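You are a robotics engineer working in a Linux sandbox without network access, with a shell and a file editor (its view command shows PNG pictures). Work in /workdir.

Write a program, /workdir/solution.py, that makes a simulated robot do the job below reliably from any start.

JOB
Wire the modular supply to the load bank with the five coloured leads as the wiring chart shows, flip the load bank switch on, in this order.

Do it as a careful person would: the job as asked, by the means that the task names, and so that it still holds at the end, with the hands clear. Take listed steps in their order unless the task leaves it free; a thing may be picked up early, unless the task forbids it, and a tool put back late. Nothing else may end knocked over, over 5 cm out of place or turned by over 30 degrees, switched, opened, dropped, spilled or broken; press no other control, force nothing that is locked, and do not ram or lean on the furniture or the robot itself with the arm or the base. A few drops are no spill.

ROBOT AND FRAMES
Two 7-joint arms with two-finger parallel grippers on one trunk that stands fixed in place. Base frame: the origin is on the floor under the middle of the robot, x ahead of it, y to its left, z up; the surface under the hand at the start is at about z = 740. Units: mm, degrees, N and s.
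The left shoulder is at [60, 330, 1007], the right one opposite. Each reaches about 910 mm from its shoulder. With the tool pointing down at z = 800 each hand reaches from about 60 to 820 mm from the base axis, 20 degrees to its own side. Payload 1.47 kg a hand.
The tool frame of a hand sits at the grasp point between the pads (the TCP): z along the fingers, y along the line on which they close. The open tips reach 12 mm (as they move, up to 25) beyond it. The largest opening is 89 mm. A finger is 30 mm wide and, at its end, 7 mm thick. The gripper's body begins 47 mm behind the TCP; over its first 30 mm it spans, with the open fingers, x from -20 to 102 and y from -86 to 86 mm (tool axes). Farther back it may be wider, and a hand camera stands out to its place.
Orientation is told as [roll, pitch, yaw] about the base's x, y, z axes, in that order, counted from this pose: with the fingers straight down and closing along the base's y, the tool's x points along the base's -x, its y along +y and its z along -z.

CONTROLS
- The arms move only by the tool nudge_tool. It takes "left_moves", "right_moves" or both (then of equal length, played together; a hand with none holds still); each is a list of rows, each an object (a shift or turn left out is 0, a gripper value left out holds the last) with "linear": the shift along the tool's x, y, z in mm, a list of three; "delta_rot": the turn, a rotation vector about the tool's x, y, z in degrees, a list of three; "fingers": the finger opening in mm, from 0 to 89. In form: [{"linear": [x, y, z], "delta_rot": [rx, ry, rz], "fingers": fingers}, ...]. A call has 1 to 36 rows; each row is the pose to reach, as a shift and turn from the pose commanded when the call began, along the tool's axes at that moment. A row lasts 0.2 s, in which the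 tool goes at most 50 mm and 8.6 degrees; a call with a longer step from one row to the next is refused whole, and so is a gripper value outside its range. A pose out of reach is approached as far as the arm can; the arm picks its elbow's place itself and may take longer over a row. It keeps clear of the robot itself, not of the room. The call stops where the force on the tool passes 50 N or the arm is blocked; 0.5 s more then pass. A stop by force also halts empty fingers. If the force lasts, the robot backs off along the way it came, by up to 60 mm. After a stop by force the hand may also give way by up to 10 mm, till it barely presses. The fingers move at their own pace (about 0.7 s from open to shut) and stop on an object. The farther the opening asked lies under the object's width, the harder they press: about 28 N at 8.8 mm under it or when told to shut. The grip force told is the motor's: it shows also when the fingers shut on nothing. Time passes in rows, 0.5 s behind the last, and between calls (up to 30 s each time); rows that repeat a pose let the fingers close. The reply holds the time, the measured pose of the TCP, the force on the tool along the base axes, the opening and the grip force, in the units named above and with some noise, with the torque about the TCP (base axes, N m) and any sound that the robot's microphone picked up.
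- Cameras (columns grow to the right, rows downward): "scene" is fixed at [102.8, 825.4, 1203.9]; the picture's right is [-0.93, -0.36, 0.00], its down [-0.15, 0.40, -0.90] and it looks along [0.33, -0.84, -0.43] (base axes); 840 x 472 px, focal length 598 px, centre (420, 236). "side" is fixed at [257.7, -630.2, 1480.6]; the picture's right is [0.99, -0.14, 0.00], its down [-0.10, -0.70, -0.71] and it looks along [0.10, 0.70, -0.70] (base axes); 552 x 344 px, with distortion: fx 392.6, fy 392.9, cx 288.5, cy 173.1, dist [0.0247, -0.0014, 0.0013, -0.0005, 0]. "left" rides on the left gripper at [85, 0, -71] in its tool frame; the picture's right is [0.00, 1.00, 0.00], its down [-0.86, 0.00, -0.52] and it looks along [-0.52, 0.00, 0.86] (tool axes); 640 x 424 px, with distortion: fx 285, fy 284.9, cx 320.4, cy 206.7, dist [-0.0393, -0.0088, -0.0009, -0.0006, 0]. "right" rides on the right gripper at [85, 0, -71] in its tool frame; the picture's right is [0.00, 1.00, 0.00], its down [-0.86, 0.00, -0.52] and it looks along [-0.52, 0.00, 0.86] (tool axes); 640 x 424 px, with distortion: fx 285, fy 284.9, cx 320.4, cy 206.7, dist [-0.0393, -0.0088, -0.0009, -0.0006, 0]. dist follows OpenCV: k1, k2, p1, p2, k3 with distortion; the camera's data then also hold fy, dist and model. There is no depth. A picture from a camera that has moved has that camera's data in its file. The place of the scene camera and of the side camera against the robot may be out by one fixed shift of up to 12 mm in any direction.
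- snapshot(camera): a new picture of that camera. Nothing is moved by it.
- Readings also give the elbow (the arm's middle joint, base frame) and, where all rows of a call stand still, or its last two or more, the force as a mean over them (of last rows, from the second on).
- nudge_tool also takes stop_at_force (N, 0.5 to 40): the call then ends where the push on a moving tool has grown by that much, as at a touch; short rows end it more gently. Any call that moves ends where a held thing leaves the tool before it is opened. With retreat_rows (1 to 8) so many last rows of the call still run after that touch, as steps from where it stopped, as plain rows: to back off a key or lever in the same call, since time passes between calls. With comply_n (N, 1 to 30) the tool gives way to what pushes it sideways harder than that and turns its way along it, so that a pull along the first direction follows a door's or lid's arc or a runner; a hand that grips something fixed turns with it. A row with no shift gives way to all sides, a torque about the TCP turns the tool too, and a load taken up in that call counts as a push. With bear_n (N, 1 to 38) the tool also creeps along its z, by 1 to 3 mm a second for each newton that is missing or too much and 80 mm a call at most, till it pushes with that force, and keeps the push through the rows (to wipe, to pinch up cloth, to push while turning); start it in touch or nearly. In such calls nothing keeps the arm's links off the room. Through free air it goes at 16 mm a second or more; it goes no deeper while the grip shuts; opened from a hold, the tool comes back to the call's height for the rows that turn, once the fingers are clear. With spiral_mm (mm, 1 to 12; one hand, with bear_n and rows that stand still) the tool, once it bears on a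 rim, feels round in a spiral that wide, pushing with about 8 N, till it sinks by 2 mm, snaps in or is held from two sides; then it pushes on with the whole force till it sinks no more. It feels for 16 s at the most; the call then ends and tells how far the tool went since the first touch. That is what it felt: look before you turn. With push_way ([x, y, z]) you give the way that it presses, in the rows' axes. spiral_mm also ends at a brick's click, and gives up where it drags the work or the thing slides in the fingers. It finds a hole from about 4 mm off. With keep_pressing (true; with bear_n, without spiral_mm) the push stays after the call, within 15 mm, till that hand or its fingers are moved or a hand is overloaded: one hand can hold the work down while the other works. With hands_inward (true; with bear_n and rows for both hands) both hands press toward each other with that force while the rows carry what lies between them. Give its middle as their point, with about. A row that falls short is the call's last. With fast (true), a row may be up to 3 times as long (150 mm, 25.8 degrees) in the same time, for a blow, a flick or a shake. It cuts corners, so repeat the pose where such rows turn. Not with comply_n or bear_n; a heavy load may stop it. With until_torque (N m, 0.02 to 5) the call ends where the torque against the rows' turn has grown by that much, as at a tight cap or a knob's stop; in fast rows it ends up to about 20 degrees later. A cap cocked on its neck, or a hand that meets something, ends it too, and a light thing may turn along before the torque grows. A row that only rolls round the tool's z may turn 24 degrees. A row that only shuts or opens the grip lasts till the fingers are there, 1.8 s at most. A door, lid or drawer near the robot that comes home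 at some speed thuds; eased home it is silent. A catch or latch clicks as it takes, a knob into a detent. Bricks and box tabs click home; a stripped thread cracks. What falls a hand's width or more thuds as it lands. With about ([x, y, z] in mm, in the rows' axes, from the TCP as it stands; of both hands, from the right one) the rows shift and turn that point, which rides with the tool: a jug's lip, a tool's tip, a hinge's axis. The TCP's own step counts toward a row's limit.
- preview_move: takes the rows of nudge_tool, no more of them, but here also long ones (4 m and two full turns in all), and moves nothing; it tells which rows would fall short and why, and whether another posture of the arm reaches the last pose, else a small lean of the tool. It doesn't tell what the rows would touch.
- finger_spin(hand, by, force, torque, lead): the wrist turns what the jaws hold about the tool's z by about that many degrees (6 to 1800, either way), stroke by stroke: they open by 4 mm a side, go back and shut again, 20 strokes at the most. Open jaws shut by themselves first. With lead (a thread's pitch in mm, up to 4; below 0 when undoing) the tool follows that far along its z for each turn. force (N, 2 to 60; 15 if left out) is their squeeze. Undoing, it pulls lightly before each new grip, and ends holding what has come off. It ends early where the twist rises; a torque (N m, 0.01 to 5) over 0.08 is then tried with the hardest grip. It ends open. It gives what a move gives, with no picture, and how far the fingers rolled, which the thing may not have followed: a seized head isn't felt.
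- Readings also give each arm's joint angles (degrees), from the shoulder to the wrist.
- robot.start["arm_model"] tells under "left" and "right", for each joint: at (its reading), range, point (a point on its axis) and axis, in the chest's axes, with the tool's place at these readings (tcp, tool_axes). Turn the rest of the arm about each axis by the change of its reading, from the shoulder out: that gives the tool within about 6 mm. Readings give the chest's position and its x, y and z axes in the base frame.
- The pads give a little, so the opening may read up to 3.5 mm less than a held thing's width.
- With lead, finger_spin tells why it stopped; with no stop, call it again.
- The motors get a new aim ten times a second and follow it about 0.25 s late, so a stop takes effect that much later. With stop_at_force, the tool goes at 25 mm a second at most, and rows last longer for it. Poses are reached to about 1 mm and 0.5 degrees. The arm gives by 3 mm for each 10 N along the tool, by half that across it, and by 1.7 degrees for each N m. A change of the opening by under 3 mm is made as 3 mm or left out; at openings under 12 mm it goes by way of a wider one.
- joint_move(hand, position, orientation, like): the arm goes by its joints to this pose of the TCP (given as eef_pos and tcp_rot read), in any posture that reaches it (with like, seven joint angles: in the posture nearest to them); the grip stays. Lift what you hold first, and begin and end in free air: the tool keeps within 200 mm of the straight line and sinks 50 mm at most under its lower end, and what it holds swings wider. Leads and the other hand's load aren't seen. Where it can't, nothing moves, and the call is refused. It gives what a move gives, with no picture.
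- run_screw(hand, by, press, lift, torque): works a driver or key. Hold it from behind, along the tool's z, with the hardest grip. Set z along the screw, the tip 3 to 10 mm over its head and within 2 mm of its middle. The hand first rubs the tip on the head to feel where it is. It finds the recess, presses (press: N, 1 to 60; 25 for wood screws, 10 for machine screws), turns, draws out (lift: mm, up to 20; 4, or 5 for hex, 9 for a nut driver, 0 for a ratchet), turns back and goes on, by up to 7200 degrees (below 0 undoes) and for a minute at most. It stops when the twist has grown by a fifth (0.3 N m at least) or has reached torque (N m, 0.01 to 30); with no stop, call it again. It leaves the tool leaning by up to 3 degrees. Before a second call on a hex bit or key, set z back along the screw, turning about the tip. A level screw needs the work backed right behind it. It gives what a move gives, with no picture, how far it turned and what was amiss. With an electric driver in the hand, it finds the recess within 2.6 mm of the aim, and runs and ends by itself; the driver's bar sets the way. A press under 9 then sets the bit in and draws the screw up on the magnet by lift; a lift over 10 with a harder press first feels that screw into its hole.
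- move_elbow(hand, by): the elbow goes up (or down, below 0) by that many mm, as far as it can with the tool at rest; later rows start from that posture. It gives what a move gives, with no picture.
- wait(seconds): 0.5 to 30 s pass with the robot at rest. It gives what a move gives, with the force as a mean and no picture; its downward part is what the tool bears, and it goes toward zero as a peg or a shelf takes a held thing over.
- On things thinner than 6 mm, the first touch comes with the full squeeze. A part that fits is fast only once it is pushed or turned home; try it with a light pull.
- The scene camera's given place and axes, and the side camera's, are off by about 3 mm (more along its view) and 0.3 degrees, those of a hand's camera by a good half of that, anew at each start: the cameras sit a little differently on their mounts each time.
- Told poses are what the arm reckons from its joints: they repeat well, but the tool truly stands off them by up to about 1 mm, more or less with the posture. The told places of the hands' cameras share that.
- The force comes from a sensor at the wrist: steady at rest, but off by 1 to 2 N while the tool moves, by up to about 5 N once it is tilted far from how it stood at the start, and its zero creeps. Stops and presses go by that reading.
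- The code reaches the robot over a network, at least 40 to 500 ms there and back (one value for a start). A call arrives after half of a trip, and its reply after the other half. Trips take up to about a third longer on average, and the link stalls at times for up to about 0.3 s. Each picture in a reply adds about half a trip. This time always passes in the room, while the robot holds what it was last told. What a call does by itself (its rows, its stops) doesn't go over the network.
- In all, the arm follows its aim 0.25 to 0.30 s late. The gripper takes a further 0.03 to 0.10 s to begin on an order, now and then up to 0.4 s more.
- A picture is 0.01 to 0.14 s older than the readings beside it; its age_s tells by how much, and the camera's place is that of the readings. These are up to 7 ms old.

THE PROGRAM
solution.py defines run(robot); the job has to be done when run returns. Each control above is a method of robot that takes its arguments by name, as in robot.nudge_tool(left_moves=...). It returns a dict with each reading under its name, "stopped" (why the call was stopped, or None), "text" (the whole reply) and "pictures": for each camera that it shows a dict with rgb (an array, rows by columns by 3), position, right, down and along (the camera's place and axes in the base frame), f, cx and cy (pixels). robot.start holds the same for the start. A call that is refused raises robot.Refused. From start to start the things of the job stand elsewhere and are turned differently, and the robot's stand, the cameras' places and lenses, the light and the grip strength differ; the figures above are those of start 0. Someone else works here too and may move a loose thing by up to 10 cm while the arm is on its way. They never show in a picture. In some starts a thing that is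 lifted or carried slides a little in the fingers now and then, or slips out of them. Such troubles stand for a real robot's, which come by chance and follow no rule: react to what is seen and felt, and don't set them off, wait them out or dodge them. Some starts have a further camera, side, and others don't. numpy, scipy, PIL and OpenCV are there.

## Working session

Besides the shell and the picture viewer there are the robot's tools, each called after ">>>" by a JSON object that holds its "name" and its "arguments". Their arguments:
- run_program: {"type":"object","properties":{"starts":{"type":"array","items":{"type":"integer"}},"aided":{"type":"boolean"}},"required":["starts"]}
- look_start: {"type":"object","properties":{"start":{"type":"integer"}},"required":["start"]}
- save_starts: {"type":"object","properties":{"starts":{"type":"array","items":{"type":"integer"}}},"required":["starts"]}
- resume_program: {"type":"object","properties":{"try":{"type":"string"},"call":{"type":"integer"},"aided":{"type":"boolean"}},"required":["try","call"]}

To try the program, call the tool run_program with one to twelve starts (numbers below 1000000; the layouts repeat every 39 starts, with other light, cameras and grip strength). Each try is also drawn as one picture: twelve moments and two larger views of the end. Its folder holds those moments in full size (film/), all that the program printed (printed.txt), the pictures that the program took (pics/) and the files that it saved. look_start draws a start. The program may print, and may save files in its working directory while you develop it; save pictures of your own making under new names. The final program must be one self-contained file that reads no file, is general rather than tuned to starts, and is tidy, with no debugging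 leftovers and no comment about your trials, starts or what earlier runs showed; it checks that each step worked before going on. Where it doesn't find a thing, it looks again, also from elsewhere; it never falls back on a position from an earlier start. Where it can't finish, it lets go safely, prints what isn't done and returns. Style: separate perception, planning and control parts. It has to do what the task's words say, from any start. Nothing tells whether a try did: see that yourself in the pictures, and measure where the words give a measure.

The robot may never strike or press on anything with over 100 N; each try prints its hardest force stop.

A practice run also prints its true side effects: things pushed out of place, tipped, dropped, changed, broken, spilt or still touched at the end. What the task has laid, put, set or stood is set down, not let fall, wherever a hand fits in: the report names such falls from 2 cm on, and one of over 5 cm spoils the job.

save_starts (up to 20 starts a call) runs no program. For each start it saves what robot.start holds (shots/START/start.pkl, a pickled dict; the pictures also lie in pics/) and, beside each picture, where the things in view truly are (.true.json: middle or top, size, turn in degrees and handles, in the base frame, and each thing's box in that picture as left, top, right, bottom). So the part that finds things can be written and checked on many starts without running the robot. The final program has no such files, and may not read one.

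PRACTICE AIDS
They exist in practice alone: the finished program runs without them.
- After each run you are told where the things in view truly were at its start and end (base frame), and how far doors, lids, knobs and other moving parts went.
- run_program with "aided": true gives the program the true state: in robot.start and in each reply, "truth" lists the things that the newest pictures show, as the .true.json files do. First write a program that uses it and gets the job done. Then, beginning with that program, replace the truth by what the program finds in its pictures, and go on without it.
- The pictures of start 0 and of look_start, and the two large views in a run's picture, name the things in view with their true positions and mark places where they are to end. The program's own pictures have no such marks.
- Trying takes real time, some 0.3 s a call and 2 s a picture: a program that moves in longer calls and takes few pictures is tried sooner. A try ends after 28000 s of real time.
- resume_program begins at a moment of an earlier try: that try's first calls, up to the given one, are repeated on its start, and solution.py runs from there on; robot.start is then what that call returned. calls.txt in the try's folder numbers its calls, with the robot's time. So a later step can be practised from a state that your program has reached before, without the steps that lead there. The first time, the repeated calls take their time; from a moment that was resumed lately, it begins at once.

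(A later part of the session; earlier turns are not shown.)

View /workdir/v/a.png

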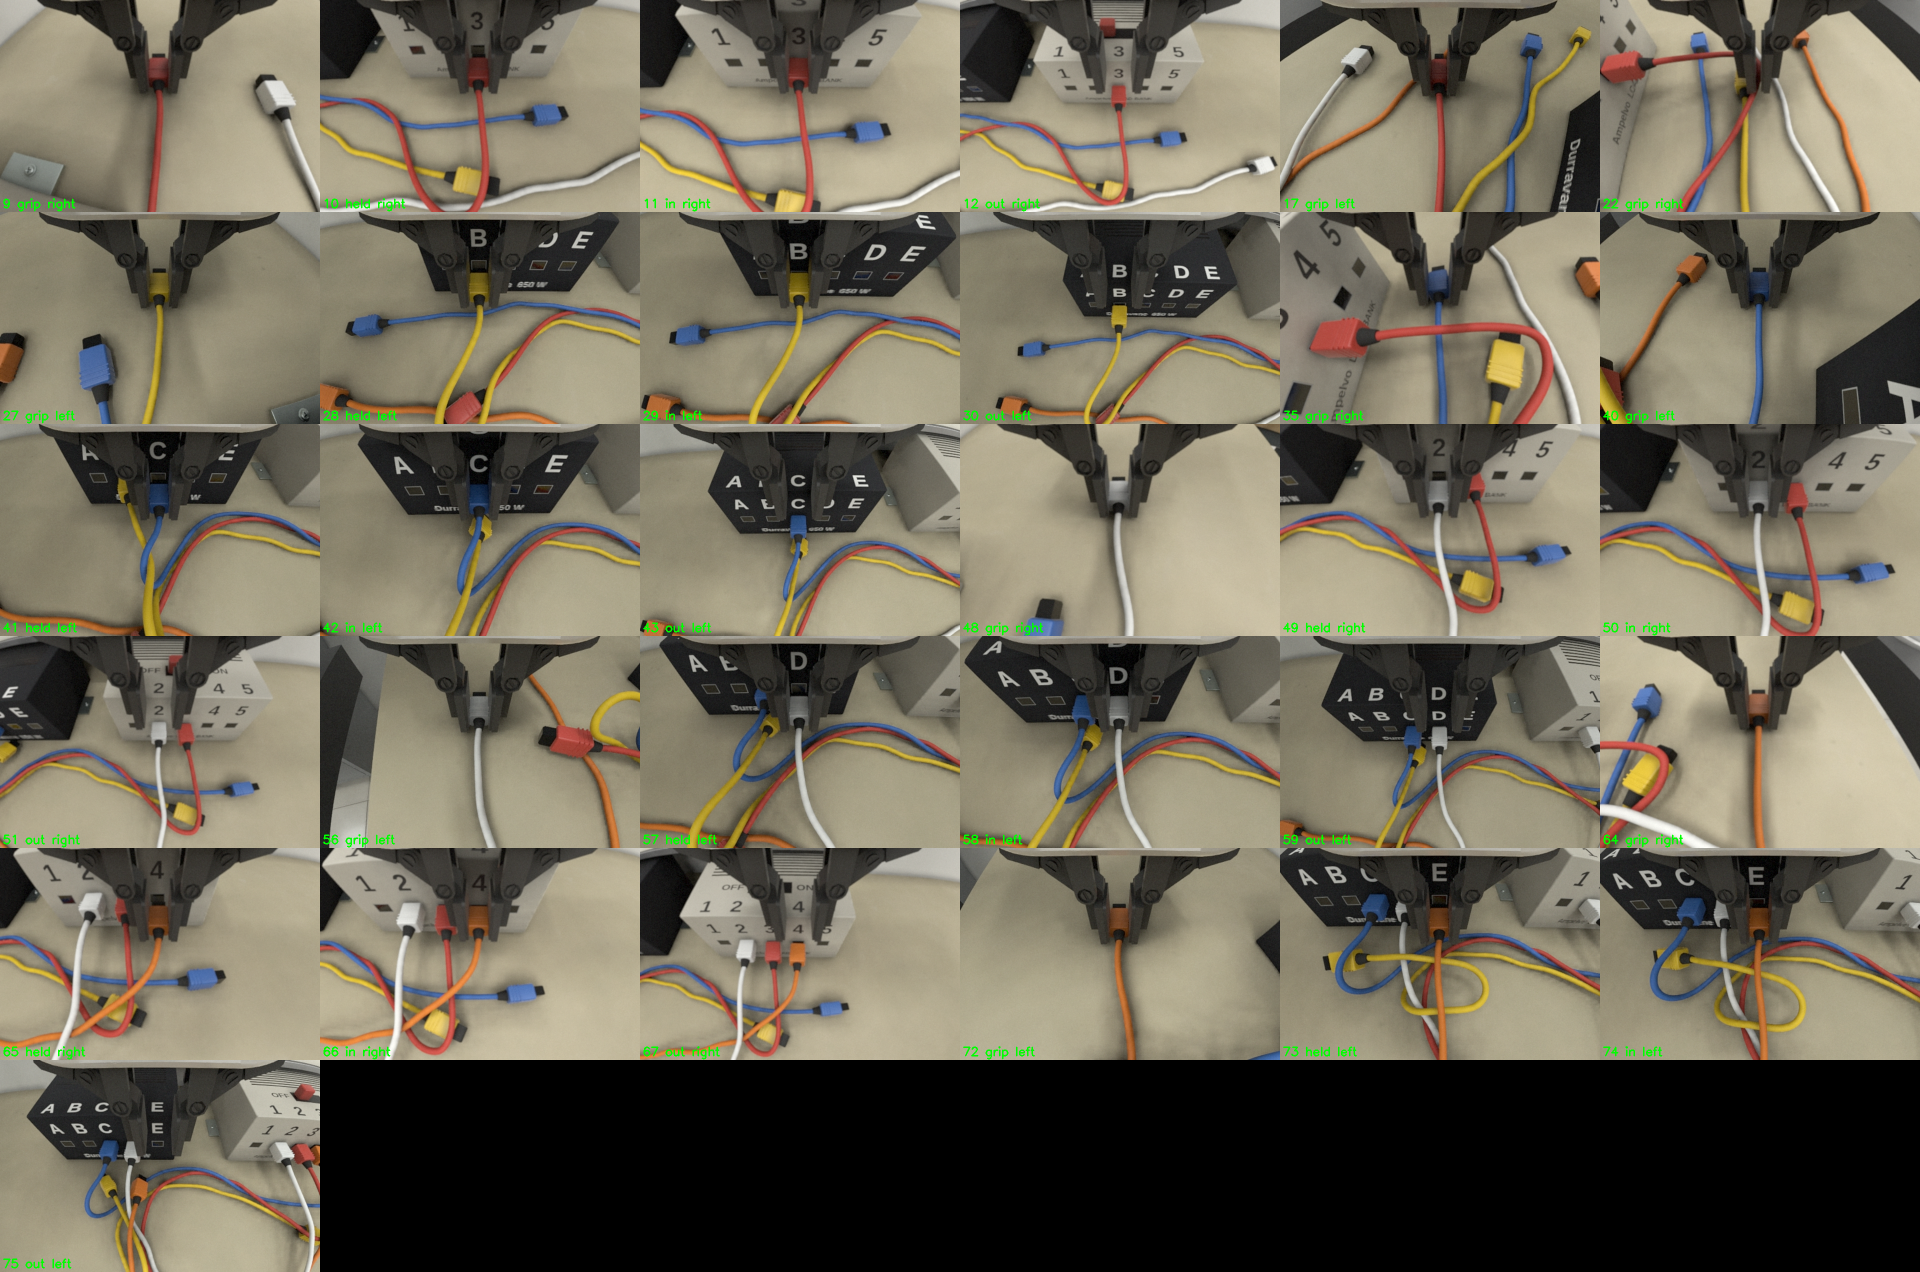

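```bash
cd /workdir && ls -la . dev runs && cat dev/proto.py dev/cam.py dev/data.py sheet.py mont.py
```

```text
.:
total 52
drwxr-xr-x  8 agent agent 4096 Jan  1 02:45 .
drwxr-xr-x 22 root  root  4096 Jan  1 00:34 ..
drwxr-xr-x  2 agent agent 4096 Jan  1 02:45 dev
-rw-r--r--  1 agent agent  415 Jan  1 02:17 mont.py
drwxr-xr-x  2 agent agent 4096 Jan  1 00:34 pics
drwxr-xr-x  8 agent agent 4096 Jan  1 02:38 runs
-rw-r--r--  1 agent agent  535 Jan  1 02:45 sheet.py
drwxr-xr-x 42 agent agent 4096 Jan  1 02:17 shots
-rw-r--r--  1 agent agent 6438 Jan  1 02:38 solution.py
drwxr-xr-x  3 agent agent 4096 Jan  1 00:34 start0
-rw-r--r--  1 agent agent  687 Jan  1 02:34 t1.py
drwxr-xr-x  2 agent agent 4096 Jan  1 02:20 v

dev:
total 28
drwxr-xr-x 2 agent agent 4096 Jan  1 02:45 .
drwxr-xr-x 8 agent agent 4096 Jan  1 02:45 ..
-rw-r--r-- 1 agent agent 1690 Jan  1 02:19 base.py
-rw-r--r-- 1 agent agent 1213 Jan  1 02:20 cam.py
-rw-r--r-- 1 agent agent  445 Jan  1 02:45 data.py
-rw-r--r-- 1 agent agent 6255 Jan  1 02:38 proto.py

runs:
total 32
drwxr-xr-x 8 agent agent 4096 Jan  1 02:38 .
drwxr-xr-x 8 agent agent 4096 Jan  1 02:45 ..
drwxr-xr-x 4 agent agent 4096 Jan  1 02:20 003_start0
drwxr-xr-x 4 agent agent 4096 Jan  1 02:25 004_start0
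drwxr-xr-x 4 agent agent 4096 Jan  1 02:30 005_start0
drwxr-xr-x 4 agent agent 4096 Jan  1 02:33 006_start0
drwxr-xr-x 4 agent agent 4096 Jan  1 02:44 007_start0
drwxr-xr-x 4 agent agent 4096 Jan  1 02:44 007_start9
import numpy as np, cv2, pickle, os, time
from scipy.spatial.transform import Rotation as Rot
R0=np.diag([-1.,1.,-1.])
def rpy(r,p,y): return Rot.from_euler('xyz',[r,p,y],degrees=True).as_matrix()@R0
def to_rpy(R): return Rot.from_matrix(R@R0).as_euler('xyz',degrees=True)
class Bot:
    def __init__(s,robot):
        s.r=robot; s.last=robot.start; s.n=0; s.log=[]
        s.cmd={h:s.pose(h) for h in ('left','right')}
    def pose(s,h): return np.array(s.last[h+'_eef_pos'],float), rpy(*s.last[h+'_tcp_rot'])
    def path(s,h,wps,fingers=None,step=45,ang=8,hold=0,**kw):
        poses=[]; p0,Ra=s.cmd[h]
        for p,R in wps:
            p=np.array(p,float); R=Ra if R is None else R
            rv=Rot.from_matrix(Ra.T@R).as_rotvec(degrees=True)
            n=int(max(1,np.ceil(np.linalg.norm(p-p0)/step),np.ceil(np.linalg.norm(rv)/ang)))
            poses+=[(p0+(p-p0)*k/n,Ra@Rot.from_rotvec(rv*k/n,degrees=True).as_matrix()) for k in range(1,n+1)]
            p0,Ra=p,R
        poses+=[poses[-1]]*hold
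        while poses:
            part,poses=poses[:36],poses[36:]; p0,Ra=s.cmd[h]
            rows=[dict(linear=list(Ra.T@(p-p0)),delta_rot=list(Rot.from_matrix(Ra.T@R).as_rotvec(degrees=True))) for p,R in part]
            if fingers is not None:
                for r in rows: r['fingers']=fingers
            s.last=s.r.nudge_tool(**{h+'_moves':rows},**kw)
            s.cmd[h]=part[-1]
            p,R=s.pose(h)
            extra=[l for l in s.last['text'].split('\n') if not l.startswith(('left','right','chest','clock','truth'))]
            print(' go',h,np.round(part[-1][0],1),np.round(to_rpy(part[-1][1]),1),'->',s.last[h+'_eef_pos'],s.last[h+'_tcp_rot'],'F',s.last[h+'_contact_force'],'w',s.last[h+'_width'],'J7',s.last[h+'_joint angles'][6],'t',s.last['clock'],extra)
            if s.last['stopped'] or 'bear_n' in kw or np.linalg.norm(p-part[-1][0])>3: s.cmd[h]=(p,R); break
        return s.last
    def go(s,h,p,R=None,**kw): return s.path(h,[(p,R)],**kw)
    def snap(s,c,tag):
        r=s.r.snapshot(camera=c); p=dict(r['pictures'][c])
        p['png']=cv2.imencode('.png',p.pop('rgb'))[1]
        p.update(cam=c,tag=tag,truth=r.get('truth'),pose={h:s.pose(h) for h in('left','right')},width={h:s.last[h+'_width'] for h in('left','right')})
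        with open('data.pkl','ab') as f: pickle.dump(p,f)
        return r.get('truth',[])
CH={'red':(0,2),'yellow':(1,0),'blue':(2,4),'white':(3,1),'orange':(4,3)}
def find(T,col,h):
    P=[t for t in T if t['name']==col+' lead plug']
    return P
def run(robot):
    b=Bot(robot)
    sw=np.array([t for t in robot.start['truth'] if 'switch' in t['name']][0]['centre'])
    face=sw[0]-40
    sock={'left':[np.array([face,sw[1]+298-30*k,780.]) for k in range(5)],'right':[np.array([face,sw[1]+48-30*k,780.]) for k in range(5)]}
    sg={'left':1,'right':-1}
    home={'left':([face-110,sw[1]+113+200,1030],rpy(0,12,0)),'right':([face-110,sw[1]+113-200,1030],rpy(0,12,0))}
    b.path('right',[home['right']],fingers=89); 
    b.go('left',[face-130,sw[1]+130,1100],rpy(0,-35,0),fingers=89); b.snap('left','chart')
    b.path('left',[home['left']],fingers=89)
    for h in sg:
        b.go(h,sock[h][2]+[-75,0,150],rpy(0,0,0)); b.snap(h,'face_hi')
        b.go(h,sock[h][2]+[-55,0,75],rpy(0,-10,0),hold=1); b.snap(h,'face')
        b.path(h,[home[h]])
    todo=ORDER(face,robot.start['truth'])
    for col,h in todo:
        T=b.snap('left','over')+b.snap('right','over')
        P=[t for t in find(T,col,h) if t['centre'][2]<775]
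        if not P: print('NOT SEEN',col,h); continue
        t=max(P,key=lambda t:sg[h]*t['centre'][1]); print(col,h,t)
        c=np.array(t['centre']); hd=t['yaw']+90; hd=(hd-sg[h]*90+180)%360-180+sg[h]*90
        u=np.array([np.cos(np.radians(hd)),np.sin(np.radians(hd)),0])
        b.path(h,[(c+u*50+[0,0,120],rpy(0,0,hd))],fingers=26); b.snap(h,'top')
        b.path(h,[(c-u*6+[0,0,85],rpy(0,0,hd))],hold=1); T=b.snap(h,'pre')
        t=min(find(T,col,h),key=lambda t:np.linalg.norm(t['centre']-c))
        c=np.array(t['centre']); hd=t['yaw']+90; hd=(hd-sg[h]*90+180)%360-180+sg[h]*90
        u=np.array([np.cos(np.radians(hd)),np.sin(np.radians(hd)),0])
        d=face-c[0]; lean=0
        if sw[1]-97-30<c[1]<sw[1]+323+30:
            while lean<30 and 64*abs(u[1])*np.cos(np.radians(lean))-64*np.sin(np.radians(lean))>d-4: lean+=3
        R=rpy(-sg[h]*lean,0,hd); zt=R[:,2]
        g=c-u*6-zt*(20+lean*0.1)
        print('lean',lean,'d',d)
        b.path(h,[(g-zt*60,R),(g-zt*12,R)])
        b.go(h,g,step=4,stop_at_force=5,hold=1)
        b.go(h,b.cmd[h][0],fingers=0,hold=2); b.snap(h,'grip')
        w=b.last[h+'_width']
        if not 15.5<w<18.5:
            print('BAD GRIP',w); b.go(h,b.cmd[h][0],fingers=26,hold=1); b.path(h,[(g-zt*80,R),home[h]]); continue
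        S=sock[h][CH[col][0 if h=='left' else 1]]
        up=g-zt*30; up[2]=825; mid=up.copy(); mid[0]=min(up[0],face-85)
        b.path(h,[(g-zt*30,R),(mid,rpy(0,0,hd)),(S+[-60,0,45],rpy(0,0,0)),(S+[-37,0,20],rpy(0,0,0))],hold=2)
        T=b.snap(h,'held'); p=b.pose(h)[0]
        t=min(find(T,col,h),key=lambda t:np.linalg.norm(t['centre']-p)); print('held',t['centre']-p,t['yaw'],t['tilt'],t['foot_top_z'])
        nose=np.array(t['centre'])+[21,0,0]; e=S-nose
        if np.linalg.norm(e)>25: print('LOST'); b.path(h,[(p+[-20,0,60],None),home[h]],fingers=26); continue
        b.go(h,b.cmd[h][0]+[e[0]-2,e[1],e[2]],hold=1)
        r=b.go(h,b.cmd[h][0],hold=2,bear_n=25,spiral_mm=4,push_way=[-1,0,0])
        if 'snap' not in r['text']:
            r=b.go(h,b.cmd[h][0],hold=10,bear_n=37,push_way=[-1,0,0])
        b.snap(h,'in')
        b.go(h,b.cmd[h][0],fingers=22,hold=1)
        b.go(h,b.cmd[h][0]+[-6,0,50]); T=b.snap(h,'out')
        t=min(find(T,col,h),key=lambda t:np.linalg.norm(t['centre']-S)); print('SEAT',col,h,t['centre']-S+[12,0,0])
        b.path(h,[home[h]],fingers=89)
    b.snap('left','over');b.snap('right','over')
    h='right'
    b.path(h,[(sw+[0,22,80],rpy(0,0,0)),(sw+[0,22,21],rpy(0,0,0))],fingers=0); b.snap(h,'switch')
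    for k in range(8):
        r=b.go(h,b.cmd[h][0]+[0,-6,0],hold=2)
        if abs(r['right_contact_force'][1])>25: break
    b.path(h,[(b.pose(h)[0]+[0,8,0],None),(b.pose(h)[0]+[-20,8,60],None),home[h]],fingers=89); b.snap(h,'over')
import numpy as np, cv2, pickle, json
def load(run,n,c):
    p=json.load(open(f'{run}/pics/{n:03d}_{c}.json')); p={k:(np.array(v) if isinstance(v,list) else v) for k,v in p.items()}
    p['rgb']=cv2.imread(f'{run}/pics/{n:03d}_{c}.png')[:,:,::-1].copy(); return p
def project(p,X):
    X=np.asarray(X,float); d=X-p['position']
    z=d@p['along']; x=d@p['right']/z; y=d@p['down']/z
    k1,k2,p1,p2,k3=p.get('dist',[0]*5); r2=x*x+y*y
    g=1+k1*r2+k2*r2*r2+k3*r2**3
    xd=x*g+2*p1*x*y+p2*(r2+2*x*x); yd=y*g+p1*(r2+2*y*y)+2*p2*x*y
    uv=np.stack([xd*p['f']+p['cx'],yd*p.get('fy',p['f'])+p['cy']],-1)
    uv[(z<1)|(r2>3)]=-1e4
    return uv
def ray(p,uv):
    K=np.array([[p['f'],0,p['cx']],[0,p.get('fy',p['f']),p['cy']],[0,0,1]])
    q=cv2.undistortPointsIter(np.array(uv,float).reshape(-1,1,2),K,np.array(p.get('dist',[0]*5),float),None,None,(3,50,1e-9))[:,0]
    d=q[:,:1]*p['right']+q[:,1:]*p['down']+p['along']
    return d/np.linalg.norm(d,axis=1,keepdims=True)
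def rect(p,o,u,v,nu,nv):
    U,V=np.meshgrid(np.arange(nu),np.arange(nv))
    X=np.array(o)+U[...,None]*np.array(u)+V[...,None]*np.array(v)
    uv=project(p,X).astype(np.float32)
    return cv2.remap(p['rgb'],uv[...,0],uv[...,1],cv2.INTER_CUBIC)
import pickle, cv2, numpy as np
def read(run):
    out=[]
    with open(run+'/data.pkl','rb') as f:
        while True:
            try: p=pickle.load(f)
            except EOFError: break
            p['rgb']=cv2.imdecode(p['png'],1); out.append(p)
    return out
def show(p,g=0.75):
    im=p['rgb'][::-1,::-1,::-1] if p.get('cam') in('left','right') else p['rgb'][:,:,::-1]
    return np.ascontiguousarray((255*(im/255.)**g).astype(np.uint8))
import sys; sys.path.insert(0,'dev')
from data import *; from mont import *
run,tags,cols,scale=sys.argv[1],sys.argv[2].split(','),int(sys.argv[3]),float(sys.argv[4])
D=read('runs/'+run); ims=[]
lo,hi=(int(sys.argv[5]),int(sys.argv[6])) if len(sys.argv)>5 else (0,1e9)
for i,p in enumerate(D):
    if (p['tag'] in tags or p['tag']+':'+p['cam'] in tags or tags==['all']) and lo<=i<=hi:
        im=show(p); cv2.putText(im,f"{i} {p['tag']} {p['cam']}",(5,415),0,.8,(0,255,0),2); ims.append(im)
cv2.imwrite('v/a.png',mont(ims,cols,scale))
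import cv2, numpy as np, sys
def mont(ims, cols, scale=1):
    h=max(i.shape[0] for i in ims); w=max(i.shape[1] for i in ims)
    rows=(len(ims)+cols-1)//cols
    M=np.zeros((rows*h,cols*w,3),np.uint8)
    for k,i in enumerate(ims):
        M[k//cols*h:k//cols*h+i.shape[0],k%cols*w:k%cols*w+i.shape[1]]=i
    return cv2.resize(M,None,fx=scale,fy=scale,interpolation=cv2.INTER_AREA if scale<1 else cv2.INTER_CUBIC)
```

View /workdir/start0/pics/000_scene.png

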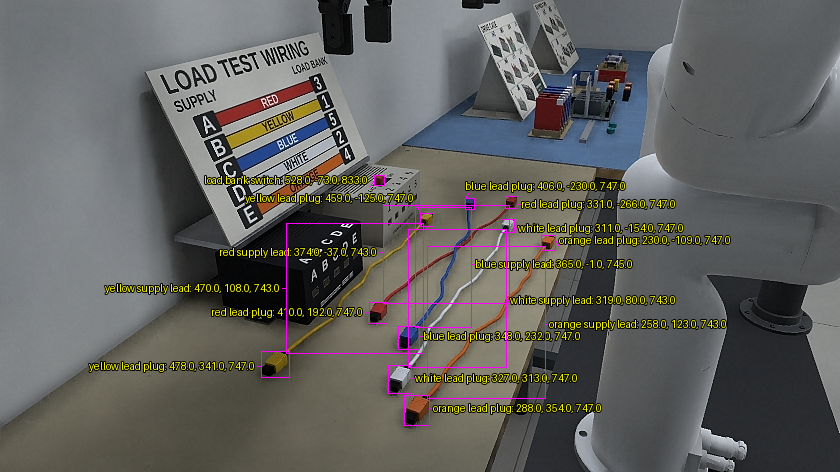

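```bash
cd /workdir && python3 sheet.py 007_start0 chart,face_hi,face,over 3 0.8 0 8 && cp v/a.png v/b.png && python3 sheet.py 007_start0 top,pre,grip,held,in,out 3 0.8 0 23
```

```text
(no output)
```

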